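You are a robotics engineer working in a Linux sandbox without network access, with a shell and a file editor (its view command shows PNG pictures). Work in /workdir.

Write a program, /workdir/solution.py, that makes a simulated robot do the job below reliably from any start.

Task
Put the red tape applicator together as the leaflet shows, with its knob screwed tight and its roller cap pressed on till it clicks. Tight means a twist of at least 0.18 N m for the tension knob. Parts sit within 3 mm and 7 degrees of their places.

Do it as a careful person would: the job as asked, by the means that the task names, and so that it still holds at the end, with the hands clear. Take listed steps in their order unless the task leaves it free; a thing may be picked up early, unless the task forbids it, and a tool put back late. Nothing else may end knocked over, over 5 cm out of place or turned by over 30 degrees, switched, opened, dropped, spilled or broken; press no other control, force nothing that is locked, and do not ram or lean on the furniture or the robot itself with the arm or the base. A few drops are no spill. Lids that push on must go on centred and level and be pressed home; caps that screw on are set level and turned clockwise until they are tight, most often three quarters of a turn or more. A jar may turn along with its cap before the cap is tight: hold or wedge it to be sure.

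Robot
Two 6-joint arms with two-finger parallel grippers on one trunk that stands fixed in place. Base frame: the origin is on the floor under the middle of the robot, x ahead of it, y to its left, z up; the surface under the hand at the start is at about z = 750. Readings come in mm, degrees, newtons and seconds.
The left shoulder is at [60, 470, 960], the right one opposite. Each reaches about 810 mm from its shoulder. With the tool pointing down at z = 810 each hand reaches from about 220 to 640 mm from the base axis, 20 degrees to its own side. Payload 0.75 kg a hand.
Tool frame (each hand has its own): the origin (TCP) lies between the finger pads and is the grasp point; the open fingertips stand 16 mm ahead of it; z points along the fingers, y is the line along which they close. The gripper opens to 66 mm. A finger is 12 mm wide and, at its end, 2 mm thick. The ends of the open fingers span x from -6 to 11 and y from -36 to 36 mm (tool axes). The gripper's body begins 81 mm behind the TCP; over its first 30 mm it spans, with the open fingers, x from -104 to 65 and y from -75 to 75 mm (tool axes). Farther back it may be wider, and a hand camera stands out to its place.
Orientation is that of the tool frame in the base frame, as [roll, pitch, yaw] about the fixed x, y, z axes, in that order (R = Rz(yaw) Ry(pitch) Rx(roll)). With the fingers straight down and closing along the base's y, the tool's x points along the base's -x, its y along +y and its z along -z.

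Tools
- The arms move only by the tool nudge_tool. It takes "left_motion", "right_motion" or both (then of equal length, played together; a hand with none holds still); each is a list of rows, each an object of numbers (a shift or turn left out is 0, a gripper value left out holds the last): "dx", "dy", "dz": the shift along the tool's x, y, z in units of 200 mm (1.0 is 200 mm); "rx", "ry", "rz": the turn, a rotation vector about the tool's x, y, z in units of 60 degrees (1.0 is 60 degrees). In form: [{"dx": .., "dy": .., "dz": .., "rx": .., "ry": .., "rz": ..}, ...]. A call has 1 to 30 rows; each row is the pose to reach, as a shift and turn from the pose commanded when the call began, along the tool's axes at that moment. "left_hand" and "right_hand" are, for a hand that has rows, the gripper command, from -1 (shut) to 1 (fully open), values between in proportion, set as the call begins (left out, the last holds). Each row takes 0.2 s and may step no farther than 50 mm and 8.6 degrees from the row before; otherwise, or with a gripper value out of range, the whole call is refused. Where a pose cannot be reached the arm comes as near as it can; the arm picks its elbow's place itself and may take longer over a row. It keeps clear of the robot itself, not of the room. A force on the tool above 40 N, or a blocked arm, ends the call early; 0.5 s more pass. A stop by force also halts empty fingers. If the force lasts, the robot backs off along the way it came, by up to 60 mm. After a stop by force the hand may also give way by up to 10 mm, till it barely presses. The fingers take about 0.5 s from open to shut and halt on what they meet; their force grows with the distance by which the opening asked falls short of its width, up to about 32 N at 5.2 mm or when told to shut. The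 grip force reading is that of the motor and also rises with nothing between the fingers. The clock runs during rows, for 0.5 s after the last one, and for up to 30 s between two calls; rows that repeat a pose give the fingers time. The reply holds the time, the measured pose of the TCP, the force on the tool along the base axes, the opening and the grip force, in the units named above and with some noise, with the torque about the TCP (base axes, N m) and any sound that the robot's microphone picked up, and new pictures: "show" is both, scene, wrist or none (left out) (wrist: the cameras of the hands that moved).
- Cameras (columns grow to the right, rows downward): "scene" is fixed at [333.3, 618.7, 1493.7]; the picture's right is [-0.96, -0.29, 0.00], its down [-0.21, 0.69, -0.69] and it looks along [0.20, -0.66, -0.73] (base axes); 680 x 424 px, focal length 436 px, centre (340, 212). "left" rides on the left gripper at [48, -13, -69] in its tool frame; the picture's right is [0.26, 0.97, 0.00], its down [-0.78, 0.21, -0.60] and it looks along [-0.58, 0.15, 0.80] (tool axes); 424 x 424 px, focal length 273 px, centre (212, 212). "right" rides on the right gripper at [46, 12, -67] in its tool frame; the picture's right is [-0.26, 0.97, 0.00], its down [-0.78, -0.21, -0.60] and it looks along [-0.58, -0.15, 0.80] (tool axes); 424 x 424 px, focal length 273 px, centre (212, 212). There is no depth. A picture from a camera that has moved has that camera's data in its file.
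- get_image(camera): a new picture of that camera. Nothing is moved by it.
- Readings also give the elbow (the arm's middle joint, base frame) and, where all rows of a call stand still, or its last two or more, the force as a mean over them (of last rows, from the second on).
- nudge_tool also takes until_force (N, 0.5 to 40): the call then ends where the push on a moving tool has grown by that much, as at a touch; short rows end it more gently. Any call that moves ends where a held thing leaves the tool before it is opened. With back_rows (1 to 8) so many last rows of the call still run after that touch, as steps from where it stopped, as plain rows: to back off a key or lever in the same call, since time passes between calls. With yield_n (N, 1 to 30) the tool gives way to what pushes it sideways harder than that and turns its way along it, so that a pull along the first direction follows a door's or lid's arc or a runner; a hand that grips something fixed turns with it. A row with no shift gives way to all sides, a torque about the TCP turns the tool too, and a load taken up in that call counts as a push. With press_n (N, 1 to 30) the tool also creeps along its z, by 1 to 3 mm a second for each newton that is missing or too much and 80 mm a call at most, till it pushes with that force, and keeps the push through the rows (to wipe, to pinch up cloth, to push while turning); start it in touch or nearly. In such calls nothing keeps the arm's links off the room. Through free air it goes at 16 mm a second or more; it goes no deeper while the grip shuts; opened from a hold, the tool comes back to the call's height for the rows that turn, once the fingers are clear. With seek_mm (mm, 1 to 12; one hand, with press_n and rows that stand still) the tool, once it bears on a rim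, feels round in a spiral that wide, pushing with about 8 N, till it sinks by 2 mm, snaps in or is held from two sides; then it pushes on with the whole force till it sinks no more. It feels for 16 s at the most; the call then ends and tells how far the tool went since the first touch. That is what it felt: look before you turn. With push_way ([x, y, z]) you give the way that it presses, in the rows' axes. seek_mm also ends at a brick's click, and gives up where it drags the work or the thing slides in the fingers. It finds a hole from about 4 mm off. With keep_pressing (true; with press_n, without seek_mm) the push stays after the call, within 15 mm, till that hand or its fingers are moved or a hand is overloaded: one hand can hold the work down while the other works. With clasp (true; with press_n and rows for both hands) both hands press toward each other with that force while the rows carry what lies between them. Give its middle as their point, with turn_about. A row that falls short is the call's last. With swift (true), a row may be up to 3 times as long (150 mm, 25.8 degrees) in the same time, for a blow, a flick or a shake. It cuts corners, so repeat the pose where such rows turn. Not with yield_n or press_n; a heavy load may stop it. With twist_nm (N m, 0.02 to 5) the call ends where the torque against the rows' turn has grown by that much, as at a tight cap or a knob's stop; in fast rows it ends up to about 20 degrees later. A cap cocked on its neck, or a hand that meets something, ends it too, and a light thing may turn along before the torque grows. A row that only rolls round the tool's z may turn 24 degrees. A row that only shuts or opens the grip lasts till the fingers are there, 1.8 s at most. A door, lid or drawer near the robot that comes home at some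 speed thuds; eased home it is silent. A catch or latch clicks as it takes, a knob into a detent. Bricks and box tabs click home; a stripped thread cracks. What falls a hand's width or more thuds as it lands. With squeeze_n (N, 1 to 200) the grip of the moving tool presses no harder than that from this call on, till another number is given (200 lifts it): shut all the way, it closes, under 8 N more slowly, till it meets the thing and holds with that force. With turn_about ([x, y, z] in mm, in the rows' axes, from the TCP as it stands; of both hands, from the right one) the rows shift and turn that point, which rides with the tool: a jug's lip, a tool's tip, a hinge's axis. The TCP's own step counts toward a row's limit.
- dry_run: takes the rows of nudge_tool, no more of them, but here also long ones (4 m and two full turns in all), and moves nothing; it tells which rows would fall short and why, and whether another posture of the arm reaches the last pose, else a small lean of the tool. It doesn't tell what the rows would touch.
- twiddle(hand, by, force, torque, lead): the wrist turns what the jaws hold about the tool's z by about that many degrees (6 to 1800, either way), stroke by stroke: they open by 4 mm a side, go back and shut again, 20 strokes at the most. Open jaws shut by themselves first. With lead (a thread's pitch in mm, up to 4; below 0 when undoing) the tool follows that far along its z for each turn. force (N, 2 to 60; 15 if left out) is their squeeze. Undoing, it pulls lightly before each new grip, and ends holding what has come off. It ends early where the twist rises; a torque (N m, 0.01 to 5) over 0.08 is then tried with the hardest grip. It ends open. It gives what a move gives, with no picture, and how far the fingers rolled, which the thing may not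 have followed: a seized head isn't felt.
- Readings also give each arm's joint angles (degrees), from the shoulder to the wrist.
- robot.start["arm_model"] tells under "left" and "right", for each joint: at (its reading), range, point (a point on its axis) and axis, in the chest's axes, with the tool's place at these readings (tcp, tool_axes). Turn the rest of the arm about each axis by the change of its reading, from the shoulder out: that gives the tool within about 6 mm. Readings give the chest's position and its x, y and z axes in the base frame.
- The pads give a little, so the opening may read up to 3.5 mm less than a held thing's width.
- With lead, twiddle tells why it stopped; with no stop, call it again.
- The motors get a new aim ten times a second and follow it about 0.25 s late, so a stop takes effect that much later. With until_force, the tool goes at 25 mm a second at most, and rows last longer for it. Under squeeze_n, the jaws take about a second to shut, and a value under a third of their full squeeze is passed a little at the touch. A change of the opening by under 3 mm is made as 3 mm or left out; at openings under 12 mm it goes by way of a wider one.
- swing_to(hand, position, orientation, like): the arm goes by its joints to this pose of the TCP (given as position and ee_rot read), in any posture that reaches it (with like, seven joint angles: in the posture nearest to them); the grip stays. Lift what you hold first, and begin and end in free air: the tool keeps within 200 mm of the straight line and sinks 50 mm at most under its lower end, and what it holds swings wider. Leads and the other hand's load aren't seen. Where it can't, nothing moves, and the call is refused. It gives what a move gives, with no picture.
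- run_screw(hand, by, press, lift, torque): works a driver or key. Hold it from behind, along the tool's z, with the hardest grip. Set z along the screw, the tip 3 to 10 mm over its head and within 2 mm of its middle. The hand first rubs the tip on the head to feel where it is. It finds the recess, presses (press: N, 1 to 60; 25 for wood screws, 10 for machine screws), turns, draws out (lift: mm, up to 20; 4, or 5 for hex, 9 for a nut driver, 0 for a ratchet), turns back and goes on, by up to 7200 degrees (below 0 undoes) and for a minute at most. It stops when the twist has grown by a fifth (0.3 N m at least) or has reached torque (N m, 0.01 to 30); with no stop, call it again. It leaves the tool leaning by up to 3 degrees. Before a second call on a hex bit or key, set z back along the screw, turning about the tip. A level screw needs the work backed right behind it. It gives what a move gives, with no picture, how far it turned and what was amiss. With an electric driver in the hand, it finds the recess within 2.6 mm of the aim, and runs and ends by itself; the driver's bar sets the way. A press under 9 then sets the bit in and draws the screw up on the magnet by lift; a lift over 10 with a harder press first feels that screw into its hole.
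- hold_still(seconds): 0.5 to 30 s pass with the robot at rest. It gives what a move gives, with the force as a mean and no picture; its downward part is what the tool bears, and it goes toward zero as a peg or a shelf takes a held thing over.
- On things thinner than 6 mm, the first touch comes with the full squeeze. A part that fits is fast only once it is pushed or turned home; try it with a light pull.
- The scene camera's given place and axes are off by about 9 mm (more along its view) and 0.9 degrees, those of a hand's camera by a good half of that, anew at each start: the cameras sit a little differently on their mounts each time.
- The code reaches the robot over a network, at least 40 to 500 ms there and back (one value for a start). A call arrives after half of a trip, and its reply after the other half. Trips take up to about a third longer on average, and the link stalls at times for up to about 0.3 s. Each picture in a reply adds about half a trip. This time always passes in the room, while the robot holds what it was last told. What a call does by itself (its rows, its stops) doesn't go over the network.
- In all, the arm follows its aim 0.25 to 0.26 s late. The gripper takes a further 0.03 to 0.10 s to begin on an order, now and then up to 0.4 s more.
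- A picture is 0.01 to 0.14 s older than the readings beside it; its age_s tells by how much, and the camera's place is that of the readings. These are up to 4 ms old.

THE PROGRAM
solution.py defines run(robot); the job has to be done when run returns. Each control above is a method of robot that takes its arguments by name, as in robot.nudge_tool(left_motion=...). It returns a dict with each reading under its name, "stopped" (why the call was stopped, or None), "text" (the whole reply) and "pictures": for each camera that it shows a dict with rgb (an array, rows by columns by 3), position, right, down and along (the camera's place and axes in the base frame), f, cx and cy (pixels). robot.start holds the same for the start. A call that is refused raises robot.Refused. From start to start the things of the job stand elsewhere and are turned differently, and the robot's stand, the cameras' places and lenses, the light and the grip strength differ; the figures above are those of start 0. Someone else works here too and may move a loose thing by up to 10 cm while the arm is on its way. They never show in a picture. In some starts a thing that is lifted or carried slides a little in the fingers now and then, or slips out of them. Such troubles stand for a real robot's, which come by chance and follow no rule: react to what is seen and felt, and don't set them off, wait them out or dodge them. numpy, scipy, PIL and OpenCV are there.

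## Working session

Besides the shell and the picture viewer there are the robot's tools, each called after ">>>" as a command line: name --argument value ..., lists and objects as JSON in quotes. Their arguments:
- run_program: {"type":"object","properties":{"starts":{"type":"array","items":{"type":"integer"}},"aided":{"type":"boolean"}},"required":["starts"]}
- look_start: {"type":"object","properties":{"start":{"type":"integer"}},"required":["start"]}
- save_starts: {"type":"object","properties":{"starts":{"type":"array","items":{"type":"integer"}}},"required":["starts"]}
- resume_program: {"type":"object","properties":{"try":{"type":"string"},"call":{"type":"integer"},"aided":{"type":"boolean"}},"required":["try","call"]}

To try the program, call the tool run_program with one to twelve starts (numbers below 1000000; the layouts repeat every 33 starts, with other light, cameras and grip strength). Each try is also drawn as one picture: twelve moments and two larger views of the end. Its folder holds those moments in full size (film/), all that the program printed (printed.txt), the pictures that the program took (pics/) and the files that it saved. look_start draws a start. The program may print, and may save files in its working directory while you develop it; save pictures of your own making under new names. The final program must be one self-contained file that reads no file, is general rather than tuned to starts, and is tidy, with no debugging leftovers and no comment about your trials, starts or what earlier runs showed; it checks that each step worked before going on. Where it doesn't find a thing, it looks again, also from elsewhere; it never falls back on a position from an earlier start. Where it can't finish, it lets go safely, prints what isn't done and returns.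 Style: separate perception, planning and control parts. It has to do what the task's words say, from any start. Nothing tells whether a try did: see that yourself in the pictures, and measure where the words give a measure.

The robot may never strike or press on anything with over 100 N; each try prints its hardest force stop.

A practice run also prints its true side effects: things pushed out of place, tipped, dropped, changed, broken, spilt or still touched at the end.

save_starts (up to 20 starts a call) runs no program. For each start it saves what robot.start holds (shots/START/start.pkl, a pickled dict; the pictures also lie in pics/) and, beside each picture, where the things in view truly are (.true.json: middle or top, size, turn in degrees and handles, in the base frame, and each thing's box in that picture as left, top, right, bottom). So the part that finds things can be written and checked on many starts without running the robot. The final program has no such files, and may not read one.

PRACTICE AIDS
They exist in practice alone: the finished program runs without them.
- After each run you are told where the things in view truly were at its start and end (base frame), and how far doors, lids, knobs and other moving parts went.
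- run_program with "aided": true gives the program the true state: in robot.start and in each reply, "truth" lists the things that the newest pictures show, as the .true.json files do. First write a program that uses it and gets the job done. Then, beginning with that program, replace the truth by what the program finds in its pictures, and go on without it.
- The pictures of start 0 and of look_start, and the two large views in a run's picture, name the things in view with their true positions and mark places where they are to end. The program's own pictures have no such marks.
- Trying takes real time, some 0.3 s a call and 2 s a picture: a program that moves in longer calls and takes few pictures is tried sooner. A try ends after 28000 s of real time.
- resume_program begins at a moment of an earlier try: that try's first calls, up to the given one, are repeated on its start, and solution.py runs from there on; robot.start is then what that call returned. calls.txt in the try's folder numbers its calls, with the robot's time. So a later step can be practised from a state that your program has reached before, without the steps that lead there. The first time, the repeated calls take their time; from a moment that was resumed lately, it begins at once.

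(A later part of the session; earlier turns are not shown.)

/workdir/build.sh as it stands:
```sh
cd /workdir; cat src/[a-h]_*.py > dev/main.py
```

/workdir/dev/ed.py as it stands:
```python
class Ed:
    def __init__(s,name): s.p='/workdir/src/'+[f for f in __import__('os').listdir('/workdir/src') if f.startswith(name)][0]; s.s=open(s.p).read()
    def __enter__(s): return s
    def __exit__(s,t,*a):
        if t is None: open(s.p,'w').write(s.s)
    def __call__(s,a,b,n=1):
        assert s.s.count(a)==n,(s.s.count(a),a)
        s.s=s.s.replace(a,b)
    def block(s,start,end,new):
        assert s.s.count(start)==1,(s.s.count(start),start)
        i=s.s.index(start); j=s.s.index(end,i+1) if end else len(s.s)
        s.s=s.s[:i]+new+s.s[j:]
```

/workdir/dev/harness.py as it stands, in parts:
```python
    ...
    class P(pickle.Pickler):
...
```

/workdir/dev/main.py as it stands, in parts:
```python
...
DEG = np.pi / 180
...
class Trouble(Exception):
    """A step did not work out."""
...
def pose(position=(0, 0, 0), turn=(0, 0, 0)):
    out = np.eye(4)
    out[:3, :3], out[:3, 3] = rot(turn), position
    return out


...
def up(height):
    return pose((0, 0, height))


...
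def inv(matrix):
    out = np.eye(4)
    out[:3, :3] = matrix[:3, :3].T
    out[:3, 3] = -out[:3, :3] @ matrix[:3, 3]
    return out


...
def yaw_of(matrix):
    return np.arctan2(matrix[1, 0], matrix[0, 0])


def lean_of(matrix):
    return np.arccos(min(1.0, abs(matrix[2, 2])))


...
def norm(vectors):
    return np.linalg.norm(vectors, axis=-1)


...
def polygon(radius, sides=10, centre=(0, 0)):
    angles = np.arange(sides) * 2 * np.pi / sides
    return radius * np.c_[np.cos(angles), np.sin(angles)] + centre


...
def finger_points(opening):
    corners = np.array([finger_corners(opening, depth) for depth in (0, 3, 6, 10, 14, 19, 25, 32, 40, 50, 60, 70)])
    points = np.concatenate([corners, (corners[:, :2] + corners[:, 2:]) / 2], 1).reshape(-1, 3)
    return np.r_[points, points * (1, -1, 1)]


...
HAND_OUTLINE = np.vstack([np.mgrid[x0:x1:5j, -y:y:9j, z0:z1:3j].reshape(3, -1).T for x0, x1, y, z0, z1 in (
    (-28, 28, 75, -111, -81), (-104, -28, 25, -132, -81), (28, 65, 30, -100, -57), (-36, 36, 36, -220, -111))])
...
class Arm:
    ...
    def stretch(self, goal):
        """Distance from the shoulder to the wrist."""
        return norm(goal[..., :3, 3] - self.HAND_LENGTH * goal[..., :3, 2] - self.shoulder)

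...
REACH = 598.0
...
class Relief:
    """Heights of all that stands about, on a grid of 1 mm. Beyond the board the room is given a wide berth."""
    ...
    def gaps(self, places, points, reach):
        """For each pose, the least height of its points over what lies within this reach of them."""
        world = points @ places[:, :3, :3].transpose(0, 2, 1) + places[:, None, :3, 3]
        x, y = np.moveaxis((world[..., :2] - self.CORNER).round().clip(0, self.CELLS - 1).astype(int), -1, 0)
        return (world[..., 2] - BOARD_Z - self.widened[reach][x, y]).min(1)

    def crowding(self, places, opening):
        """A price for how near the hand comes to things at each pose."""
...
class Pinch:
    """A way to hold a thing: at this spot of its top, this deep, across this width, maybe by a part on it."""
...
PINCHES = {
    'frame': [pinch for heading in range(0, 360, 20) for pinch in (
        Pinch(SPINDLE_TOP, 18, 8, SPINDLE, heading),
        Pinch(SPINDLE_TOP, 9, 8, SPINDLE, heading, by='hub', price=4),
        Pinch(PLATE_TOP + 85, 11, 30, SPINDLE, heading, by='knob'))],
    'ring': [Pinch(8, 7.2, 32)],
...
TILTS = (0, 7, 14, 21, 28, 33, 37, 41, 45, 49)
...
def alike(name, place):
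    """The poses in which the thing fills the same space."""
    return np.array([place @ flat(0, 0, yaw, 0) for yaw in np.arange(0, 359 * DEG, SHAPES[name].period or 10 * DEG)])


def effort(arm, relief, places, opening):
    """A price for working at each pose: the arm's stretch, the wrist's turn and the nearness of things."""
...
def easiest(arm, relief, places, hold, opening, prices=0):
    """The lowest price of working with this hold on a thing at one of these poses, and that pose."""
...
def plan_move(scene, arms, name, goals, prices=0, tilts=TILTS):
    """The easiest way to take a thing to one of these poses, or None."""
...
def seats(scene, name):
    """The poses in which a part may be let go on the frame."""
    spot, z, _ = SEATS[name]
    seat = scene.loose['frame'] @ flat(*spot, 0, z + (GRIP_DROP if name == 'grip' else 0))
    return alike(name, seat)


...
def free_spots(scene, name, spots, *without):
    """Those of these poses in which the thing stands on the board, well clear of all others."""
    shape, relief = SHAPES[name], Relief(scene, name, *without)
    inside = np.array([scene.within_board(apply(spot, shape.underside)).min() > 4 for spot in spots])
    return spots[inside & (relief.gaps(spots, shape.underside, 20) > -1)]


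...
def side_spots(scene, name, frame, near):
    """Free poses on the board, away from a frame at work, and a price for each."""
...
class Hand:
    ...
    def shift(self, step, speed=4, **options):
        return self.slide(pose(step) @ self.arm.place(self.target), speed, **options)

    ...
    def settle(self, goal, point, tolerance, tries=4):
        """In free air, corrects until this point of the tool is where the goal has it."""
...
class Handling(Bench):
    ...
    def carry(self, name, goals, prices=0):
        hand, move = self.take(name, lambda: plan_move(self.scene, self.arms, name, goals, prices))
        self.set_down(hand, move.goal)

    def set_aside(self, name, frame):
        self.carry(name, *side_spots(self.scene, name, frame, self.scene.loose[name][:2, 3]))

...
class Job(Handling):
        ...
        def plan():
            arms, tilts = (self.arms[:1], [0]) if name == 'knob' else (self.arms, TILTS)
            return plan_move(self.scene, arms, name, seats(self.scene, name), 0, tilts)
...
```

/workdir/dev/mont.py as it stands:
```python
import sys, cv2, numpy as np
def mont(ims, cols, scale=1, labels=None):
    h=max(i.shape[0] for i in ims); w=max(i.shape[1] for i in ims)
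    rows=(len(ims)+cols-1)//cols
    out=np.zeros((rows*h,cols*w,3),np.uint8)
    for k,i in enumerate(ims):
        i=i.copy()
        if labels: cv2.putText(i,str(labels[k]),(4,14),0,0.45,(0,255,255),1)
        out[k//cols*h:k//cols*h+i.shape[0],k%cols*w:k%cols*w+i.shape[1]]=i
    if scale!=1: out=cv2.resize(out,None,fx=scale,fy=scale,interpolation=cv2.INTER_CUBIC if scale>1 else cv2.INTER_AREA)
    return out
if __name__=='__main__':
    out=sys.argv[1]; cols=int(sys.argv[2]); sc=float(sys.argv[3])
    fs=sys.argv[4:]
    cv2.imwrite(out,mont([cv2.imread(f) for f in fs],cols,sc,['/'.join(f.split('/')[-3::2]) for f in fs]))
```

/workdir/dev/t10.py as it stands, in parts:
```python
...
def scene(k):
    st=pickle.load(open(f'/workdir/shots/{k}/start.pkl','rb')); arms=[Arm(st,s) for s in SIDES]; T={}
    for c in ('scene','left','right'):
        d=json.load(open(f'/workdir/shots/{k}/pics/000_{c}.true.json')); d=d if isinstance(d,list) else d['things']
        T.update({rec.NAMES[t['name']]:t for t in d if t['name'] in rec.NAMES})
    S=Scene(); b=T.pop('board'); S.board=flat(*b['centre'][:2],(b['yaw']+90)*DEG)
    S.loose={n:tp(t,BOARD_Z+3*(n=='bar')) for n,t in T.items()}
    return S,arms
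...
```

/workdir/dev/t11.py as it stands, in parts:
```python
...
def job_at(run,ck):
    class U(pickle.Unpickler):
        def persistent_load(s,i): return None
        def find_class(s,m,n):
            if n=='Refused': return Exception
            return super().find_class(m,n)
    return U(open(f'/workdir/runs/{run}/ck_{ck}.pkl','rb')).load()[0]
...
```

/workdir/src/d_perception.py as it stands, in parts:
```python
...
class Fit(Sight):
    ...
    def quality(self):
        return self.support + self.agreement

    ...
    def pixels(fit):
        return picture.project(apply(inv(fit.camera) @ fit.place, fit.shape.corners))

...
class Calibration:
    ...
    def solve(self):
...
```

```bash
cd /workdir && python3 dev/sum.py 027; cat dev/sum.py dev/o.sh dev/load.py; cat dev/rec.py; ls runs | tail -30
```

```text
== 027_start11 516 end t 1011.30
   223 knob knoL0 feel 1 hop 1 0.41 [-0.0 -0.1 -0.0 -0.1 -0.3 15.1] 134 0.90 0.81 ['337 stopped: stopped in row 17 (left hand): the torque grew by the amount ', '364 stopped: stopped in row 3 (left hand): the torque grew by the amount a']
   ok ring:capR0,fraR7,?fra,L7 | hub:L0 | tape:L0 | collar:L0 | roller:R0 | cap:R0,<snap> | bar:R0 | grip:R0
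== 027_start14 404 end t 847.20
   223 knob knoL0 feel 1 hop 1 0.44 [0.2 -0.1 0.7 0.5 -0.3 -2.0] 132 0.88 0.77 ['344 stopped: stopped in row 19 (left hand): the torque grew by the amount ']
   402 cap  feel 0 hop 0   ['402 SETBACK the cap cannot be reached']
   403 cap  feel 0 hop 0   ['403 SETBACK the cap cannot be reached']
   403 cap  feel 0 hop 0   ['403 SETBACK the cap cannot be reached']
   403 cap  feel 0 hop 0   ['403 SETBACK the cap cannot be reached']
   403 cap  feel 0 hop 0   ['403 SETBACK the cap cannot be reached']
   403 cap  feel 0 hop 0   ['403 SETBACK the cap cannot be reached']
   403 cap  feel 0 hop 0   ['403 SETBACK the cap cannot be reached']
   ok ring:L0,fraL28,?fra,L7 | hub:L0 | tape:L0 | collar:L0 | roller:R0
== 027_start15 556 end t 1124.40
   217 knob knoL0 feel 1 hop 1 0.40 [-0.3 0.4 0.6 0.8 -0.4 9.6] 139 0.83 0.77 ['332 stopped: stopped in row 17 (left hand): the torque grew by the amount ']
   426 bar barR0 feel 7 hop 2   ['471 SETBACK the bar does not go down']
   472 bar  feel 1 hop 1   ['485 SETBACK the bar does not go down']
   502 grip griR21 feel 0 hop 0   ['512 SETBACK the seat of the grip cannot be reached']
   ok ring:fraL21,?fra,L0 | hub:L0 | tape:L0 | collar:L0 | roller:R21 | cap:R0,<snap> | bar: | grip:R21
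== 027_start16 410 end t 1155.90
   147 hub hubL0 feel 0 hop 0   ['161 stopped: stopped in row 21 (left hand): the held thing left the tool; ', '161 SETBACK the hub is not between the fingers']
   162 hub ?hub ?hub hubR0 ?hub ?hub ?hub ?hub ?hub ?hub ?hub ?hub ?hub ?hub ?hub feel 0 hop 0   ['197 SETBACK the hub is not to be seen']
   198 hub ?hub ?hub ?hub hubL14 ?hub ?hub hubR0 ?hub hubR0 ?hub ?hub ?hub hubR0 ?hub ?hub ?hub ?hub ?hub ?hub ?hub ?hub ?hub ?hub ?hub feel 0 hop 0   ['259 SETBACK the hub is not to be seen']
   259 hub ?hub ?hub hubR0 ?hub hubR0 ?hub hubR0 ?hub hubR0 ?hub ?hub ?hub feel 0 hop 0   ['284 SETBACK the hub is not where it was seen']
   284 hub hubR0 ?hub ?hub ?hub ?hub ?hub ?hub ?hub ?hub ?hub ?hub ?hub feel 0 hop 0   ['317 SETBACK the hub is not to be seen']
   317 hub ?hub ?hub ?hub hubR0 ?hub ?hub ?hub hubR0 ?hub ?hub ?hub ?hub ?hub ?hub ?hub ?hub ?hub ?hub ?hub feel 0 hop 0   ['367 SETBACK the hub is not to be seen']
   367 hub ?hub hubR0 ?hub hubR0 ?hub ?hub hubR0 ?hub ?hub ?hub ?hub ?hub ?hub ?hub ?hub ?hub ?hub ?hub feel 0 hop 0   ['409 SETBACK the hub is not to be seen']
   ok ring:L0,knoL14,fraR41,?fra,L0
== 027_start17 552 end t 1069.20
   268 knob knoL0 feel 1 hop 1 0.38 [-0.3 0.3 0.5 0.2 0.0 2.9] 147 0.98 0.87 ['391 stopped: stopped in row 20 (left hand): the torque grew by the amount ']
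   ok ring:colL0,fraR0,?fra,L0 | hub:L0 | tape:L0 | collar:L0 f19 H4 | roller:R0 | cap:R0,<snap> | bar:R0 f5 | grip:R0
== 027_start8 581 end t 1169.40
   294 knob knoL0 feel 1 hop 1 0.41 [-0.8 0.0 1.2 0.9 0.3 14.2] 136 0.81 0.74 ['419 stopped: stopped in row 15 (left hand): the torque grew by the amount ']
   ok ring:L7,hubR7,knoL0,fraR33,fraL7,?fra,L7 | hub:R14 | tape:L0 | collar:L0 | roller:R0 | cap:R0,<snap> | bar:R0 | grip:R21
import sys,re,glob,os
for pat in sys.argv[1:]:
  for d in sorted(glob.glob(f'/workdir/runs/{pat}*')):
    if not os.path.exists(d+'/out.txt'): continue
    L=open(d+'/out.txt').read().splitlines(); print('==',os.path.basename(d),L[-1]); cur=None; out=[]
    for l in L:
        w=l.split()
        if not w: continue
        if 'MOUNT' in l:
            cur=dict(n=w[2],i=w[0],feel=0,hop=0,after=[],x=[],tilt=[]); out.append(cur)
        elif 'Error' in l or 'File' in l or 'Trouble' in l: print('   ',l[:150])
        elif cur is None:
            if 'search' in l or 'SETBACK' in l: print('   ',l[:120])
        elif ' feel ' in l: cur['feel']+=1
        elif ' guide ' in l: cur['hop']+=1
        elif ' after ' in l: cur['after'].append(re.sub(r' T\[.*','',l.split('after ')[1]))
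        elif ' take ' in l: cur['tilt'].append(w[2][:3]+w[3][0].upper()+w[5][:-3])
        elif ' tight ' in l: cur['tight']=w[3]
        elif 'SETBACK' in l or 'stopped' in l: cur['x'].append(w[0]+' '+' '.join(w[1:])[:70])
        elif ' search ' in l: cur['tilt'].append('?'+w[2][:3])
        elif ' heard ' in l: cur['tilt'].append('<'+w[2]+'>')
        elif 'sits False' in l: cur['x'].append('NOT SITTING')
    ok=[]
    for c in out:
        if c['x'] or len(c['after'])!=1 or '-v' in os.environ.get('V',''): print('  ',c['i'],c['n'],' '.join(c['tilt']),'feel',c['feel'],'hop',c['hop'],c.get('tight',''),'|'.join(c['after']),c['x'])
        else: ok.append(f"{c['n']}:{','.join(t[3:] if t[:3]==c['n'][:3] else t for t in c['tilt'])}"+(f" f{c['feel']}" if c['feel']>1 else '')+(f" H{c['hop']}" if c['hop']>1 else '')+(' T'+c['tight'] if 'tight' in c else ''))
    print('   ok',' | '.join(ok))
#!/bin/sh
# usage: o.sh run [pattern to keep out]
for d in "$@"; do echo "== $d"; grep -v "settle\|ck \|gripped\|  cal" /workdir/runs/$d/out.txt | cut -c1-190; done
import os,sys,pickle,time; sys.path.insert(0,'/workdir/dev')
from main import *
from mont import mont
np.set_printoptions(precision=2,suppress=True,linewidth=170)
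def load(run):
    L=pickle.load(open(f'/workdir/runs/{run}/log.pkl','rb')); f=f'/workdir/runs/{run}/cal.pkl'
    arms={s:Arm(L[0][2],s) for s in SIDES}
    P=[]
    for i,(n,k,r) in enumerate(L):
        for s in SIDES:
            if s in r.get('pictures',{}):
                p=Picture(arms[s],r); p.tag=r.get('tag',''); p.known=r['known']; p.i=i; P.append(p)
    if not os.path.exists(f):
        c=Calibration(arms.values())
        for a in arms.values(): a.mount=fit_mount(Picture(a,L[0][2]))[0]
        for p in P:
            if p.tag in('survey','cal'):
                ft=find_frame(p)
                if ft: c.add(ft)
        pickle.dump({s:(a.errors,a.mount) for s,a in arms.items()},open(f,'wb'))
    cal=pickle.load(open(f,'rb'))
    for s,a in arms.items(): a.errors,a.mount=cal[s]
    for s,a in arms.items(): a.board_tone=board_tone([p for p in P if p.tag=='survey' and p.arm is a])
    # gauge: truth -> calibrated world, from the frame
    p=[p for p in P if p.tag=='cal'][-1]; ft=find_frame(p); G=np.eye(4)
    if ft: G=flat(*ft.place[:2,3],yaw_of(ft.place))@inv(tp(p.known['frame']))
    G[:3,:3]=np.eye(3) if ft is None else rot((0,0,0)); 
    if ft: G[:2,3]=ft.place[:2,3]-p.known['frame']['centre'][:2]
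    for p in P: p.at={n:G@tp(t,BOARD_Z+(3 if n=='bar' else 0)) for n,t in p.known.items()}
    return P
def tp(t,z=BOARD_Z): return flat(*t['centre'][:2],t['yaw']*DEG,z)
def crop(p,pt,half=60,s=3,gain=1.3):
    u=p.project(apply(inv(p.camera()),pt)); x,y=np.clip(u.astype(int)-half,0,424-2*half)
    im=cv2.resize(np.clip(p.raw[y:y+2*half,x:x+2*half,::-1]*gain,0,255).astype(np.uint8),None,fx=s,fy=s,interpolation=cv2.INTER_CUBIC)
    return im,np.array([x,y])

def show(f,half=110,s=2,gain=1.4):
    im,o=crop(f.picture,apply(f.place,(0,0,f.shape.height/3)),half,s,gain); pts,U,nm,pol=f.visible_edges()
    if len(U):
        off,ok=f.measure(U,nm,pol,1.2)
        for u,g,q in zip((U-o)*s,ok&(abs(off)<.7),pol): cv2.circle(im,(int(u[0]),int(u[1])),1,((0,255,0) if q else (255,200,0)) if g else (255,0,255),-1)
    return im
"""dev: wraps the robot and records all replies"""
import pickle, sys, numpy as np
NAMES={'applicator frame':'frame','brake ring':'ring','tape hub':'hub','parcel tape':'tape','pressure collar':'collar','tension knob':'knob','press roller':'roller','roller cap':'cap','tear bar':'bar','palm grip':'grip','slotted holder':'holder','applicator board':'board'}
class Rec:
    def __init__(s,r):
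        s._r=r; s.Refused=r.Refused; s.start=r.start; s.log=[('start',{},r.start)]; s.truth={}; s.up(r.start); s.tag=''
    def up(s,r):
        for t in r.get('truth') or []:
            if t['name'] in NAMES: s.truth[NAMES[t['name']]]=t
        r['known']=dict(s.truth)
    def __getattr__(s,n):
        f=getattr(s._r,n)
        def g(**k):
            r=f(**k); s.up(r); r['tag']=s.tag; s.log.append((n,k,r)); return r
        return g
    def save(s,f='log.pkl'): pickle.dump(s.log,open(f,'wb'))
014_start3
015_start3
016_start0
017_start0
018_start0
018_start3
019_start1
019_start3
019_start4
019_start5
020_start5
021_start5
022_start5
023_start5
024_start5
025_start5
026_start10
026_start11
026_start12
026_start14
026_start6
026_start7
026_start8
026_start9
027_start11
027_start14
027_start15
027_start16
027_start17
027_start8
```

```bash
cd /workdir && tail -60 runs/027_start14/out.txt | cut -c1-200; ls runs/027_start14 | head -60
```

```text
354    tight 120.29 0.22 [405.0 33.6 829.8] 30.70 (-11.30 13.60 3.00)
355    tight 117.71 0.33 [406.3 33.6 829.6] 30.70 (-7.60 7.50 1.60)
356    tight 114.90 0.35 [407.4 34.2 829.6] 30.70 (-11.50 13.20 0.50)
357    tight 111.62 0.33 [408.1 34.9 829.9] 30.70 (-10.20 12.50 0.20)
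358    tight 108.71 0.23 [408.2 34.9 829.8] 30.70 (-10.40 12.90 1.60)
359    tight 105.62 0.25 [408.2 34.9 829.8] 30.50 (-11.20 14.60 0.60)
360    tight 102.42 0.18 [408.3 34.8 829.6] 30.00 (-9.70 11.00 2.50)
361    tight 99.65 0.28 [408.2 34.4 829.6] 29.80 (-7.00 9.50 2.20)
362    tight 96.62 0.36 [408.9 35.0 829.5] 29.80 (-9.70 12.10 0.10)
363    tight 93.98 0.44 [409.2 35.2 829.5] 29.80 (-6.60 7.30 2.60)
373   seen frame ([407.7 7.1 757.8] -116.97 212 0.95 0.94) T[405 3 758 y-117 t0]
373   after [0.2 -0.1 0.7 0.5 -0.3 -2.0] 132 0.88 0.77 T[407 31 830 y-138 t0] T[405 3 758 y-117 t0]
373   sits True
373 ck run
373 MOUNT roller
374  take roller right tilt 0.00 price 0.00 [415.8 -146.9 758.0]
377   seen roller ([415.4 -147.0 758.0] -0.38 108 1.00 0.98) T[411 -150 758 y-150 t0]
380    settle [-0.3 0.1 -0.7]
381   glance roller [0.3 -0.1 0.1] 133 1.00 0.98
382    settle [-0.2 -0.3 -0.6]
383   gripped [0.2 0.3 0.5] 20.60
385   in hand [0.2 -0.3 -0.1] [0.0 -0.1 -0.3] 110 1.00 0.93 20.60
385 ck put_on
388   in hand [-0.0 -0.0 0.0] [0.1 0.0 -0.1] 110 0.98 0.93 20.60
388   seen frame ([406.7 6.2 758.2] -116.99 282 0.86 0.86) T[405 3 758 y-117 t0]
390    settle [0.1 -0.8 -0.9]
391   in hand [-0.0 -0.1 -0.0] [0.1 0.0 -0.2] 110 1.00 0.97 20.60
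391   glance frame [-0.2 -0.0 -0.1] 299 0.92 0.82
391    guide [-0.2 0.1 0.0]
392    settle [-0.0 -0.6 -1.1]
394   in hand [0.1 -0.0 0.1] [0.0 -0.1 -0.1] 110 0.98 0.96 20.60
394    feel 0 (-0.15 0.12 -7.32) (2.60 1.90 3.30)
396   lower 42.82 [0.4 0.5 44.3] (2.60 2.00 4.10)
397   lower -2 [0.4 0.5 0.1] (2.00 1.30 6.50)
402   seen frame ([406.2 6.3 758.6] -117.55 325 0.79 0.84) T[404 3 758 y-118 t0]
402   after [0.5 -0.2 -0.1 -1.2 -0.7 0.2] 74 0.96 0.97 T[386 -53 761 y-137 t0] T[404 3 758 y-118 t0]
402   sits True
402 ck run
402 MOUNT cap
402 SETBACK the cap cannot be reached
402 ck run
403 MOUNT cap
403 SETBACK the cap cannot be reached
403 ck run
403 MOUNT cap
403 SETBACK the cap cannot be reached
403 ck run
403 MOUNT cap
403 SETBACK the cap cannot be reached
403 ck run
403 MOUNT cap
403 SETBACK the cap cannot be reached
403 ck run
403 MOUNT cap
403 SETBACK the cap cannot be reached
403 ck run
403 MOUNT cap
403 SETBACK the cap cannot be reached
403 ck run
404 end t 847.20
calls.txt
ck_112.pkl
ck_133.pkl
ck_144.pkl
ck_161.pkl
ck_171.pkl
ck_192.pkl
ck_204.pkl
ck_223.pkl
ck_243.pkl
ck_373.pkl
ck_385.pkl
ck_402.pkl
ck_403.pkl
ck_44.pkl
film
film.png
fit_046_ring.jpg
fit_063_frame.jpg
fit_104_ring.jpg
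fit_115_frame.jpg
fit_133_frame.jpg
fit_133_ring.jpg
fit_135_hub.jpg
fit_147_frame.jpg
fit_161_frame.jpg
fit_161_hub.jpg
fit_163_tape.jpg
fit_174_frame.jpg
fit_192_frame.jpg
fit_192_tape.jpg
fit_194_collar.jpg
fit_207_frame.jpg
fit_223_collar.jpg
fit_223_frame.jpg
fit_226_knob.jpg
fit_237_frame.jpg
fit_246_frame.jpg
fit_373_frame.jpg
fit_373_knob.jpg
fit_377_roller.jpg
fit_388_frame.jpg
fit_402_frame.jpg
fit_402_roller.jpg
log.pkl
out.txt
pics
printed.txt
solution.py
```

```bash
cd /workdir && sh build.sh && cat > dev/t40.py <<'E'
from t11 import *
job=job_at('027_start14',402); sc=job.scene
for n,p in sc.loose.items(): print(n,p[:3,3],yaw_of(p)/DEG)
print(sc.board[:3,3], yaw_of(sc.board)/DEG)
here=Relief(sc); pinch=PINCHES['cap'][0]; starts=alike('cap',sc.loose['cap'])
for arm in job.arms:
  for tilt in (0,14,21,28,33,37,41,45,49,55,60):
    hold=pinch.hold(tilt*DEG); P=starts@hold
    st=np.maximum(arm.stretch(P),arm.stretch(up(40)@P))
    ok=st<REACH
    c=here.crowding(P,26)
    print(arm.side,tilt,'min stretch',st.min().round(),'n reach',ok.sum(),'crowd',c[ok], 'gapH',here.gaps(P[ok],HAND_OUTLINE,10) if ok.any() else '', 'gapF',here.gaps(P[ok],finger_points(26),1) if ok.any() else '')
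E
cd dev && OMP_NUM_THREADS=1 python3 t40.py; cat t8.py
```

```text
cap [645.49 -81.36 758.  ] 9.051545159291469e-07
grip [497.89 -36.85 758.  ] 101.75803817747699
holder [ 570.22 -150.06  758.  ] 90.87748295663877
bar [ 570.22 -150.06  761.  ] -89.1225170433612
frame [406.53   6.33 758.  ] -117.54910809243684
[506.  84. 758.] 0.5
left 0 min stretch 803.0 n reach 0 crowd [] gapH  gapF 
left 14 min stretch 759.0 n reach 0 crowd [] gapH  gapF 
left 21 min stretch 734.0 n reach 0 crowd [] gapH  gapF 
left 28 min stretch 710.0 n reach 0 crowd [] gapH  gapF 
left 33 min stretch 693.0 n reach 0 crowd [] gapH  gapF 
left 37 min stretch 681.0 n reach 0 crowd [] gapH  gapF 
left 41 min stretch 670.0 n reach 0 crowd [] gapH  gapF 
left 45 min stretch 659.0 n reach 0 crowd [] gapH  gapF 
left 49 min stretch 650.0 n reach 0 crowd [] gapH  gapF 
left 55 min stretch 638.0 n reach 0 crowd [] gapH  gapF 
left 60 min stretch 630.0 n reach 0 crowd [] gapH  gapF 
right 0 min stretch 701.0 n reach 0 crowd [] gapH  gapF 
right 14 min stretch 657.0 n reach 0 crowd [] gapH  gapF 
right 21 min stretch 632.0 n reach 0 crowd [] gapH  gapF 
right 28 min stretch 608.0 n reach 0 crowd [] gapH  gapF 
right 33 min stretch 592.0 n reach 4 crowd [inf inf inf inf] gapH [-29.83 -29.83 -29.83 -29.83] gapF [2.52 2.52 2.52 2.52]
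right 37 min stretch 580.0 n reach 6 crowd [ 4. inf inf inf inf inf] gapH [  5.47 -35.96 -35.96 -35.96 -35.96 -35.96] gapF [2.52 2.52 2.52 2.52 2.52 2.52]
right 41 min stretch 569.0 n reach 7 crowd [inf inf inf inf inf inf inf] gapH [  0.18   0.18 -42.21 -42.21 -42.21 -42.21 -42.21] gapF [2.53 2.53 2.53 2.53 2.53 2.53 2.53]
right 45 min stretch 558.0 n reach 8 crowd [inf inf inf inf inf inf inf inf] gapH [ -5.55  -5.55 -48.55 -48.55 -48.55 -48.55 -48.55  -5.55] gapF [2.53 2.53 2.53 2.53 2.53 2.53 2.53 2.53]
right 49 min stretch 549.0 n reach 8 crowd [inf inf inf inf inf inf inf inf] gapH [-11.95 -11.95 -54.95 -54.95 -54.95 -54.95 -54.95 -11.95] gapF [2.53 2.53 2.53 2.53 2.53 2.53 2.53 2.53]
right 55 min stretch 537.0 n reach 9 crowd [inf inf inf inf inf inf inf inf inf] gapH [-21.58 -21.58 -64.58 -64.58 -64.58 -64.58 -64.58 -21.58 -17.92] gapF [2.53 2.53 2.53 2.53 2.53 2.53 2.53 2.53 2.53]
right 60 min stretch 530.0 n reach 9 crowd [inf inf inf inf inf inf inf inf inf] gapH [-29.58 -29.58 -72.58 -72.58 -72.58 -72.58 -72.58 -29.58 -29.08] gapF [1.93 2.53 2.53 2.53 2.53 2.53 2.53 1.93 2.53]
# planner on the true layouts
from load import *
import json, rec, main
last=[None]; main.log=lambda *a: last.__setitem__(0,a)
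for k in (map(int,sys.argv[1:]) if len(sys.argv)>1 else range(33)):
    st=pickle.load(open(f'/workdir/shots/{k}/start.pkl','rb')); arms=[Arm(st,s) for s in SIDES]; T={}
    for c in ('scene','left','right'):
        d=json.load(open(f'/workdir/shots/{k}/pics/000_{c}.true.json')); d=d if isinstance(d,list) else d['things']
        T.update({rec.NAMES[t['name']]:t for t in d if t['name'] in rec.NAMES})
    S=Scene(); b=T.pop('board'); S.board=flat(*b['centre'][:2],(b['yaw']+90)*DEG)
    S.loose={n:tp(t,BOARD_Z+3*(n=='bar')) for n,t in T.items()}
    if 'holder' not in S.loose: S.loose['holder']=S.board@flat(60,-235,-90*DEG,0)
    t0=time.time(); o=[]
    say=lambda n,m: o.append('%s:%s'%(n[:2],'NONE' if m is None else '%s%d/%.0f'%(m.arm.side[0],round(lean_of(m.hold)/DEG),m.price)))
    def aside(n,W):
        m=plan_move(S,arms,n,*side_spots(S,n,W,S.loose[n][:2,3])); say(n.upper(),m)
        if m: S.loose[n]=m.goal
    W,names=work_place(S,arms)
    for n in names: aside(n,W)
    for _ in range(2):
        if plan_move(S,arms,'frame',W[None]) is None:
            m=plan_move(S,arms,'frame',*frame_stops(S,W)); say('FR',m)
            if m: S.loose['frame']=m.goal
    say('fr',plan_move(S,arms,'frame',W[None])); S.loose['frame']=W
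    for n in SEATS:
        if n in S.loose:
            pl=lambda: plan_move(S,arms,n,seats(S,n),0,(0,) if n=='knob' else TILTS)
            if pl() is None: aside(n,W)
            m=pl()
            if m is None or m.price>(6 if n=='grip' else 3): say(n,m)
            S.loose.pop(n)
        S.mounted[n]=flat(*SEATS[n][0],0,SEATS[n][1])
        if n=='knob':
            last[0]=None; brace_pose(S,arms[1]); o.append('B:'+('NONE' if last[0] is None else '%.0f/%.0f'%last[0][1:3]))
    print(k,W[:2,3].astype(int),round(yaw_of(W)/DEG),'%.0f'%strain_at_work(arms,W),'in%.0f'%S.within_board(apply(W,SHAPES['frame'].underside)).min(),' '.join(o))
```

View /workdir/runs/027_start14/film.png

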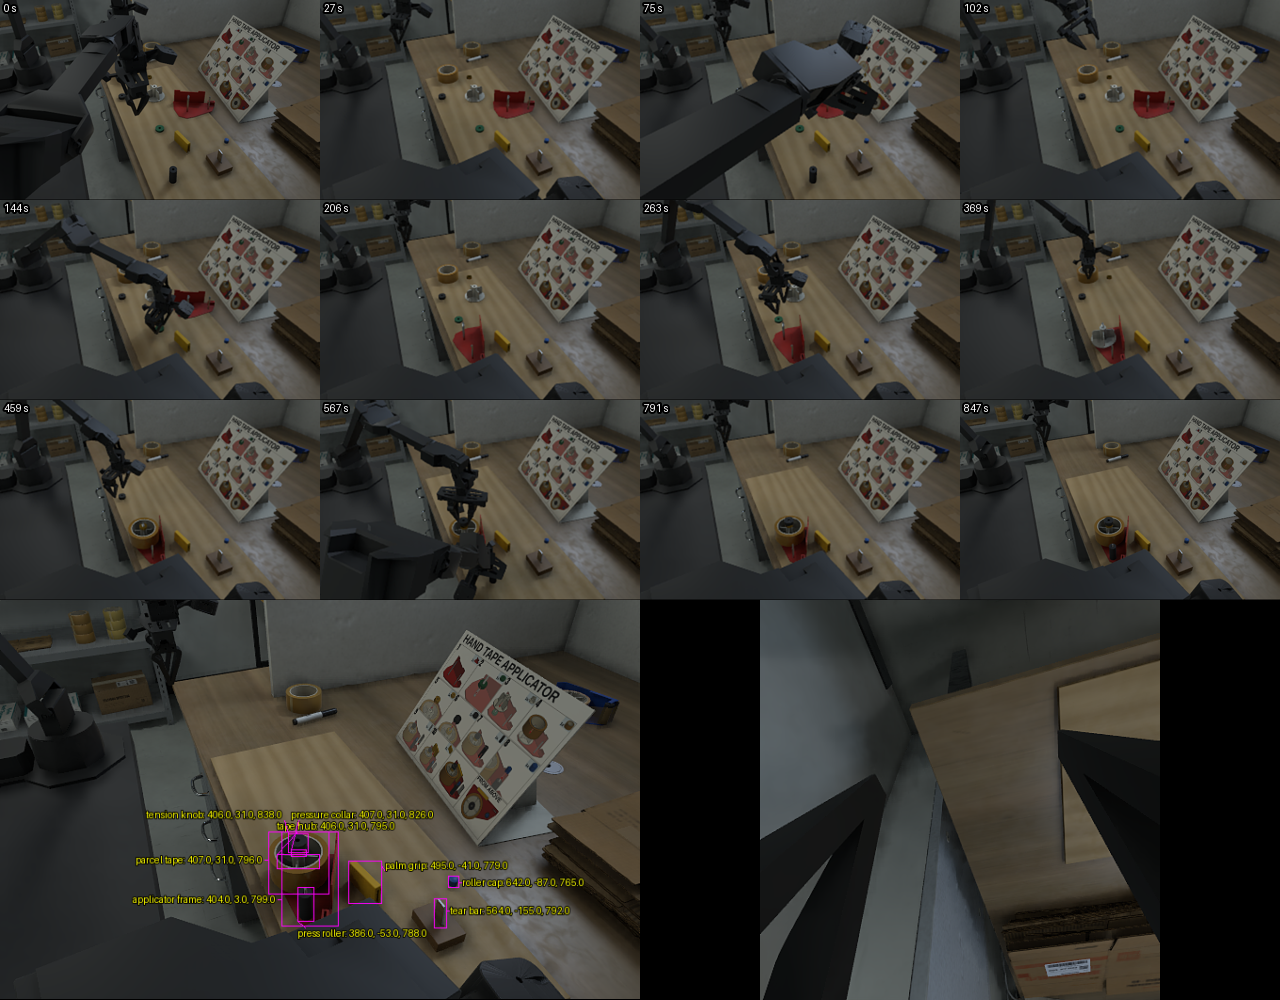

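```bash
cd /workdir && cat > dev/t40.py <<'E'
from t11 import *
job=job_at('027_start14',402); sc=job.scene
here=Relief(sc); pinch=PINCHES['cap'][0]; starts=alike('cap',sc.loose['cap']); arm=job.arms[1]
print(arm.limits/DEG, arm.shoulder)
for tilt in (33,35,37,39,41):
    hold=pinch.hold(tilt*DEG)
    e=effort(arm,here,starts@hold,26); print(tilt,e[np.isfinite(e)],[arm.solve(s@hold) for s in starts[np.isfinite(e)]])
    print('  seat',easiest(arm,Relief(sc,'cap'),seats(sc,'cap'),hold,25)[0])
    g,p=side_spots(sc,'cap',sc.loose['frame'],sc.loose['cap'][:2,3])
    print('  aside',easiest(arm,Relief(sc,'cap'),g,hold,25,p)[0])
E
cd dev && OMP_NUM_THREADS=1 python3 t40.py; OMP_NUM_THREADS=1 python3 t8.py
```

```text
[[-175.  175.]
 [-104.   70.]
 [   2.  178.]
 [-175.  175.]
 [-105.  126.]
 [-175.  175.]] [  60.1 -470.1  959.9]
33 [] []
  seat 4.2383608662723295e-05
  aside 1.5206943926477776
35 [5.94] [None]
  seat 4.244205283687615e-05
  aside 1.520696080061058
37 [5.68] [None]
  seat 4.250003607880297e-05
  aside 1.52069775456609
39 [] []
  seat 4.255748428203037e-05
  aside 1.5206994140123362
41 [] []
  seat 4.261432358691477e-05
  aside 1.520701056254478
0 [390  10] -90 -16 in-1 RI:l0/0 CO:l7/3 FR:r37/10 fr:l14/7 hu:l14/3 B:5/36
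1 [320  30] -90 -39 in29 fr:l21/5 B:4/35
2 [380 -10] -90 -10 in89 KN:l14/4 fr:r7/1 B:4/36
3 [380   0] -90 -19 in89 fr:l0/0 KN:l21/8 B:7/36
4 [380   0] -105 -16 in84 fr:l28/6 B:9/39
5 [320  10] -90 -40 in29 fr:r14/7 B:9/29
6 [340 -20] -120 -10 in9 CA:r0/1 fr:l28/6 B:11/25
7 [370 -10] -90 -16 in73 KN:l0/1 fr:r14/7 B:4/36
8 [390  10] -105 -18 in7 RI:l7/3 HU:r7/26 KN:l0/1 FR:r37/10 fr:l14/6 B:7/29
9 [320   0] -90 -40 in29 KN:l0/1 fr:l0/0 B:6/36
10 [400  20] -120 -10 in46 fr:l0/3 B:10/16
11 [320 -40] -90 -15 in29 CA:r0/0 fr:r14/3 B:5/36
12 [390  10] -120 -10 in8 KN:l7/2 FR:l37/9 fr:l14/6 B:8/35 ro:r37/6
13 [350 -20] -90 -18 in12 HU:l0/1 fr:r0/1 ri:l21/4 co:l37/6 KN:r33/8 B:4/35
14 [390  10] -105 -19 in7 RI:l0/2 fr:l28/4 B:9/29 ca:r37/10 ba:r14/4
15 [400  10] -90 -10 in96 fr:l21/5 B:6/30
16 [350 -20] -90 -18 in7 RI:l0/1 KN:l14/3 fr:r37/6 B:4/36
17 [320 -40] -90 -15 in29 CO:l0/1 fr:r0/0 B:5/36
18 [320 -40] -120 -10 in44 KN:l0/1 fr:r21/3 B:11/25
19 [320 -30] -90 -24 in29 GR:r0/1 fr:l0/0 B:9/39
20 [380   0] -90 -19 in101 fr:l0/1 B:11/23
21 [390  20] -120 -10 in14 KN:l0/0 FR:l45/11 fr:l0/1 ri:l14/3 B:8/35
22 [380  50] -120 -10 in103 CO:l0/1 fr:l0/0 B:8/25
23 [350 -20] -90 -18 in11 fr:l7/4 B:4/36 ro:r21/3
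24 [350 -10] -90 -27 in8 fr:r0/1 co:l37/6 KN:l21/5 B:8/29
25 [320 -40] -90 -15 in29 fr:l0/0 B:5/36 gr:r33/7
26 [350  40] -90 -14 in9 KN:l0/1 fr:l28/5 B:5/36
27 [390  10] -90 -16 in99 KN:l7/2 fr:l21/3 B:6/36
28 [380   0] -120 -10 in4 CO:l0/0 RO:r0/0 fr:l37/6 B:8/25 gr:r37/7
29 [400  20] -120 -10 in68 RI:l0/1 fr:r21/3 hu:l21/5 B:8/35
30 [340 -30] -105 -13 in7 fr:l0/3 B:7/27 ro:r21/5
31 [340  60] -120 -10 in14 KN:l0/1 fr:l0/3 B:6/28
32 [330 -30] -90 -19 in15 CA:r0/1 fr:l0/4 B:9/34 ro:r21/4
```

```bash
cd /workdir && awk '/MOUNT collar/,/MOUNT knob/' runs/027_start17/out.txt | cut -c1-150 | head -75; grep -n "held thing left" -B8 -A3 runs/026*/out.txt runs/027*/out.txt | cut -c1-220
```

```text
193 MOUNT collar
193  take collar left tilt 0.00 price 0.29 [299.9 81.3 758.0]
196   seen collar ([299.5 81.5 758.2] -1.66 121 0.96 0.98) T[293 82 758 y-99 t0]
199    settle [-0.0 -0.2 0.9]
200   glance collar [0.2 0.0 -0.2] 136 0.88 0.88
201    settle [0.1 -0.2 1.1]
202   gripped [1.3 1.5 -1.2] 23.90
204   in hand [-0.5 0.3 -0.0] [0.4 0.0 0.2] 100 1.00 0.87 23.90
204 ck put_on
207   in hand [-0.1 0.2 0.2] [0.1 -0.0 -0.1] 101 0.98 0.93 23.90
207   seen frame ([321.0 -44.2 758.1] -88.31 141 0.94 0.89) T[316 -45 758 y-88 t0]
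209    settle [1.0 -0.1 0.9]
210   in hand [0.0 -0.3 -0.0] [-0.2 0.0 0.2] 100 0.92 0.83 23.90
210   glance frame [-0.1 0.0 -0.1] 219 0.92 0.92
210    guide [-0.3 -0.2 -0.1]
211    settle [1.5 -1.4 1.8]
212    settle [0.6 0.4 -1.3]
213    settle [-0.7 0.6 2.9]
214    settle [1.6 -3.5 2.8]
217   in hand [-0.0 0.1 0.0] [0.0 0.0 -0.1] 100 0.96 0.87 23.90
217    feel 0 (3.77 0.51 -0.47) (0.50 -2.10 8.70)
218    feel 2 (3.77 0.51 -0.47) (0.90 -1.30 6.90)
219    feel 2 (3.97 0.46 -0.50) (3.10 -8.20 6.30)
220    feel -2 (4.00 0.59 -0.48) (7.60 -15.30 4.90)
221    feel -2 (3.58 0.52 -0.35) (-6.70 14.60 1.10)
222    feel -2 (4.77 -0.01 -0.55) (-5.20 13.00 2.60)
225    settle [-0.1 2.0 -2.3]
226    settle [-0.8 1.8 -1.4]
227    settle [-0.4 0.9 -1.5]
228   in hand [-0.0 -0.0 0.1] [-0.0 0.0 0.1] 100 0.98 0.88 23.90
228   glance frame [0.3 0.3 -0.0] 219 0.89 0.89
228    guide [0.0 0.0 -0.0]
229    settle [-0.9 0.2 -1.6]
230    settle [-0.6 0.2 -1.1]
231    settle [-0.2 -0.8 1.2]
232    settle [-0.2 -0.7 1.1]
235   in hand [0.1 0.1 -0.0] [0.0 -0.0 -0.1] 100 0.84 0.84 23.90
235    feel 0 (1.13 -1.82 -0.36) (-1.20 3.30 7.00)
236    feel 2 (1.26 -1.79 -0.36) (3.30 -8.60 5.90)
237    feel 2 (1.95 3.91 -0.14) (4.30 -7.70 -0.60)
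238    feel -2 (1.89 2.63 -0.13) (2.20 -1.20 0.60)
239    feel -2 (2.18 2.13 -0.09) (-6.30 13.50 3.50)
240    feel -2 (2.93 0.24 -0.25) (-4.60 12.30 3.80)
243    settle [0.2 1.4 -3.1]
244    settle [-0.4 1.1 -0.7]
245   in hand [-0.1 -0.1 0.1] [-0.1 0.0 0.1] 99 0.98 0.86 23.90
245   glance frame [0.2 -0.2 -0.1] 219 0.88 0.90
245    guide [-0.1 -0.5 -0.1]
246    settle [0.1 -0.1 0.4]
248   in hand [-0.0 1.2 -0.1] [0.2 -0.0 -0.3] 100 0.94 0.87 23.90
248    feel 0 (1.60 -0.35 -0.37) (3.00 -6.50 11.40)
249    feel 2 (1.74 -0.32 -0.37) (3.70 -7.40 10.60)
250    feel 2 (1.91 -0.39 -0.34) (6.00 -12.50 7.00)
251    feel -2 (1.98 -0.36 -0.26) (5.80 -12.70 4.00)
252    feel -2 (2.02 -0.13 -0.24) (5.10 -10.00 3.00)
253    feel -2 (2.02 -0.13 -0.24) (-2.10 6.20 2.20)
256    settle [0.9 -0.2 -0.7]
257   in hand [0.0 -0.0 -0.1] [-0.1 0.0 0.1] 100 0.96 0.88 23.90
257   glance frame [0.3 0.1 0.0] 215 0.91 0.93
257    guide [0.1 -0.2 0.1]
258    settle [-0.2 -0.7 -0.2]
259    settle [-0.0 -0.5 -0.2]
261   in hand [-0.2 0.2 0.0] [0.1 0.0 -0.2] 100 0.94 0.97 23.90
261    feel 0 (0.20 0.26 -6.24) (1.10 -2.00 3.30)
263   lower -2 [0.5 -0.3 -0.1] (1.90 -1.50 4.50)
268   seen frame ([320.6 -44.8 757.8] -88.38 323 0.97 0.92) T[316 -45 758 y-88 t0]
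268   after [-0.5 -0.5 0.1 -0.3 -0.9 0.6] 93 0.86 0.85 T[303 -20 822 y-95 t0] T[316 -45 758 y-88 t0]
268   sits True
268 ck run
268 MOUNT knob
runs/027_start16/out.txt-78-149   seen hub ([534.4 172.7 759.3] 17.39 450 0.97 0.95) T[539 166 758 y17 t0]
runs/027_start16/out.txt-79-152    settle [-1.4 -0.1 -1.1]
runs/027_start16/out.txt-80-153   glance hub [-0.2 0.4 1.1] 427 0.97 0.95
runs/027_start16/out.txt-81-154    settle [-1.1 -0.3 -0.8]
runs/027_start16/out.txt-82-155    settle [-1.1 0.2 -0.5]
runs/027_start16/out.txt-83-157   gripped [-2.2 -0.4 0.3] 20.70
runs/027_start16/out.txt-84-159   in hand [0.4 -0.1 -0.3] [1.3 -0.3 -1.0] 360 0.97 0.86 20.70
runs/027_start16/out.txt-85-159 ck put_on
runs/027_start16/out.txt:86:161    stopped: stopped in row 21 (left hand): the held thing left the tool; the commanded pose is now the measured one
runs/027_start16/out.txt-87-161 SETBACK the hub is not between the fingers
runs/027_start16/out.txt-88-161 ck run
runs/027_start16/out.txt-89-162 MOUNT hub
```

```bash
cd /workdir && cat > dev/e1.py <<'E'
from ed import Ed
with Ed('f') as r:
    r("def settle(self, goal, point, tolerance, tries=4):","def settle(self, goal, point, tolerance, tries=7):")
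    r("""            if norm(miss[:2]) < tolerance and abs(miss[2]) < 2 * tolerance:
                break
            self.shift(0.7 * miss * (1, 1, abs(miss[2]) > tolerance))
""","""            if norm(miss[:2]) < tolerance * (1 + attempt / 8) and abs(miss[2]) < 1.2 + tolerance:
                break
            self.shift((0.7 if attempt < 2 else 0.5) * miss * (1, 1, abs(miss[2]) > 0.7 + tolerance))
""")
with Ed('c') as r:
    r("np.array([8, 3, 8, 8, 8, 8])","np.array([8, 2, 8, 8, 8, 8])")
with Ed('d') as r:
    r("""            if other.quality() > best.quality() + (0.35 if known else 0.1) and norm(pixels(other) - pixels(best)).max() > 3:
                best = other
""","""            gain, apart = other.quality() - best.quality(), norm(pixels(other) - pixels(best)).max()
            if (gain > (0.35 if known else 0.1) and apart > 3) or (gain > 0.5 and other.quality() > 1.75):
                best = other
""")
with Ed('e') as r:
    r("""    'grip': [Pinch(41.4, 10, 12.4)],
""","""    'grip': [Pinch(41.4, 10, 12.4)],
    'holder': [Pinch(20, 14, 49.8)],
""")
    r("""    here, there, moves = Relief(scene), Relief(scene, name, *(scene.mounted if name == 'frame' else ())), []
""","""    here, there, moves = Relief(scene), Relief(scene, name, *scene.riders(name)), []
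""")
    r("""def free_spots(scene, name, spots, *without):""","""def free_spots(scene, name, spots):""")
    r("Relief(scene, name, *without)\n    inside","Relief(scene, name, *scene.riders(name))\n    inside")
    r("free_spots(scene, 'frame', spots, *scene.mounted)","free_spots(scene, 'frame', spots)")
    r.s=r.s.rstrip('\n')+'''


def within_reach(scene, arms, name):
    """Whether a hand can take the thing at all."""
    return plan_move(scene, arms, name, alike(name, scene.loose[name]), tilts=TILTS[::2]) is not None


def making_way(scene, arms, name):
    """A neighbour that keeps the hands from this thing, and poses close by in which it does not."""
    near = sorted(set(scene.loose) - {name, 'frame', 'bar'}, key=lambda other: norm((scene.loose[other] - scene.loose[name])[:2, 3]))
    for other in near[:3]:
        shifts = polygon(38, 12) if other == 'holder' else np.r_[polygon(70, 8), polygon(130, 8)]
        spots = free_spots(scene, other, np.array([pose((*shift, 0)) @ scene.loose[other] for shift in shifts]))
        spots = [spot for spot in spots if within_reach(scene.supposing(other, spot), arms, name)]
        if spots and plan_move(scene, arms, other, np.array(spots)):
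            return other, np.array(spots)
    raise Trouble(f'the {name} cannot be reached')
'''
with Ed('b') as r:
    r("""    def within_board(self, points):""",'''    def riders(self, name):
        """The things that go along with this one."""
        return {'frame': list(self.mounted), 'holder': ['bar'] * ('bar' in self.loose)}.get(name, [])

    def supposing(self, name, place):
        """A copy in which a loose thing stands elsewhere."""
        other, change = copy(self), place @ inv(self.loose[name])
        other.loose = {key: change @ old if key in (name, *self.riders(name)) else old for key, old in self.loose.items()}
        return other

    def within_board(self, points):''')
with Ed('g') as r:
    r("""        if plan() is None:
            self.set_aside(name""","""        if plan() is None and not within_reach(self.scene, self.arms, name):
            self.carry(*making_way(self.scene, self.arms, name))
        if plan() is None:
            self.set_aside(name""")
E
cd dev && python3 e1.py && sh ../build.sh && cat > t40.py <<'E'
from t11 import *
job=job_at('027_start14',402); sc=job.scene; main.log=lambda *a:None
t=time.time(); print(within_reach(sc,job.arms,'cap'),time.time()-t)
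m=plan_move(sc,job.arms,'cap',seats(sc,'cap')); print(m and (m.price,lean_of(m.hold)/DEG,m.arm.solve(m.start@m.hold)/DEG))
t=time.time(); o,s=making_way(sc,job.arms,'cap'); print(o,s[:,:2,3],time.time()-t)
for x in s:
    m=plan_move(sc.supposing(o,x),job.arms,'cap',seats(sc,'cap')); print(m and (m.price,lean_of(m.hold)/DEG))
m=plan_move(sc,job.arms,o,s);print(m and (m.price,lean_of(m.hold)/DEG,m.goal[:2,3]))
E
OMP_NUM_THREADS=1 python3 t40.py
```

```text
False 0.0664365291595459
None
holder [[ 537.31 -131.06]
 [ 532.22 -150.06]
 [ 537.31 -169.06]
 [ 551.22 -182.97]
 [ 570.22 -188.06]
 [ 589.22 -182.97]
 [ 603.13 -169.06]] 0.5651581287384033
(np.float64(9.602668608396854), np.float64(36.99999999999999))
(np.float64(8.602668608396854), np.float64(36.99999999999999))
(np.float64(8.309479602562392), np.float64(36.99999999999999))
(np.float64(8.048809712745056), np.float64(41.0))
(np.float64(9.272814035637381), np.float64(36.99999999999999))
(np.float64(9.272814035637381), np.float64(36.99999999999999))
(np.float64(9.048809712745056), np.float64(41.0))
(np.float64(3.7728985576743606), np.float64(7.000000000000024), array([ 537.31, -169.06]))
```

```bash
cd /workdir && echo "027_start14 402" > resume.txt && diff solution.py dev/harness.py && grep -n "" runs/027_start14/calls.txt | sed -n 400,406p | cut -c1-120
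```

```text
400:400 835.5 s nudge_tool
401:401 837.3 s nudge_tool
402:402 838.1 s nudge_tool
403:403 840.5 s nudge_tool
404:404 847.2 s nudge_tool
```

>>> resume_program --try "027_start14" --call 402 --aided true

```text
start 14: the program ran to its end; ended at 1026 s after 121 calls; force stops 0; side effects: none; picture: runs/028_start14/film.png
truly, at the start (base frame, mm): applicator frame middle [620.0, 103.0, 799.0], turned -29.0 degrees; brake ring middle [455.0, 58.0, 762.0], turned 98.0 degrees; tape hub middle [512.0, 254.0, 784.0], turned -82.0 degrees; parcel tape middle [447.0, 443.0, 782.0], turned -13.0 degrees; pressure collar middle [541.0, 403.0, 762.0], turned -89.0 degrees; press roller middle [411.0, -150.0, 785.0], turned -150.0 degrees; tear bar middle [563.0, -155.0, 792.0], turned -90.0 degrees; palm grip middle [495.0, -41.0, 779.0], turned -79.0 degrees; tension knob middle [378.0, 295.0, 766.0], turned -86.0 degrees; roller cap middle [642.0, -87.0, 765.0], turned 151.0 degrees; applicator board middle [505.0, 80.0, 754.0], turned -90.0 degrees; slotted holder middle [565.0, -155.0, 768.0], turned -90.0 degrees; marker pen middle [655.0, 575.0, 759.0], turned 7.0 degrees
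truly, at the end (base frame, mm): applicator frame middle [406.0, 5.0, 799.0], turned -118.0 degrees; tape hub middle [408.0, 34.0, 795.0], turned -117.0 degrees; parcel tape middle [409.0, 34.0, 796.0], turned -69.0 degrees; pressure collar middle [408.0, 33.0, 826.0], turned -135.0 degrees; press roller middle [389.0, -50.0, 788.0], turned -137.0 degrees; tear bar middle [412.0, -77.0, 791.0], turned -118.0 degrees; palm grip middle [460.0, 2.0, 801.0], turned -117.0 degrees; tension knob middle [408.0, 33.0, 838.0], turned -138.0 degrees; roller cap middle [389.0, -50.0, 822.0], turned 164.0 degrees; slotted holder middle [533.0, -172.0, 768.0], turned -90.0 degrees
truly, parts that move: flat cup carton second long base flap turns from 90 (shut) to 0 (open) degrees: 0 at the start, 0 to 0 on the way, 0 at the end; flat cup carton first short base flap turns from 90 (shut) to 0 (open) degrees: 0.1 at the start, 0.1 to 0.1 on the way, 0.1 at the end; flat sock carton second long base flap turns from 90 (shut) to 0 (open) degrees: -0 at the start, -0 to -0 on the way, -0 at the end; flat biscuit carton second long base flap turns from 90 (shut) to 0 (open) degrees: 0 at the start, 0 to 0 on the way, 0 at the end; flat sock carton first long base flap turns from 90 (shut) to 0 (open) degrees: 0 at the start, 0 to 0 on the way, 0 at the end; flat sock carton second short base flap turns from 90 (shut) to 0 (open) degrees: -0 at the start, -0 to -0 on the way, -0 at the end; flat biscuit carton first long base flap turns from 90 (shut) to 0 (open) degrees: 0 at the start, 0 to 0 on the way, 0 at the end; used tissue carton first long base flap turns from 90 (shut) to 0 (open) degrees: -9.8 at the start, -9.8 to -9.8 on the way, -9.8 at the end
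All parts are mounted.
```

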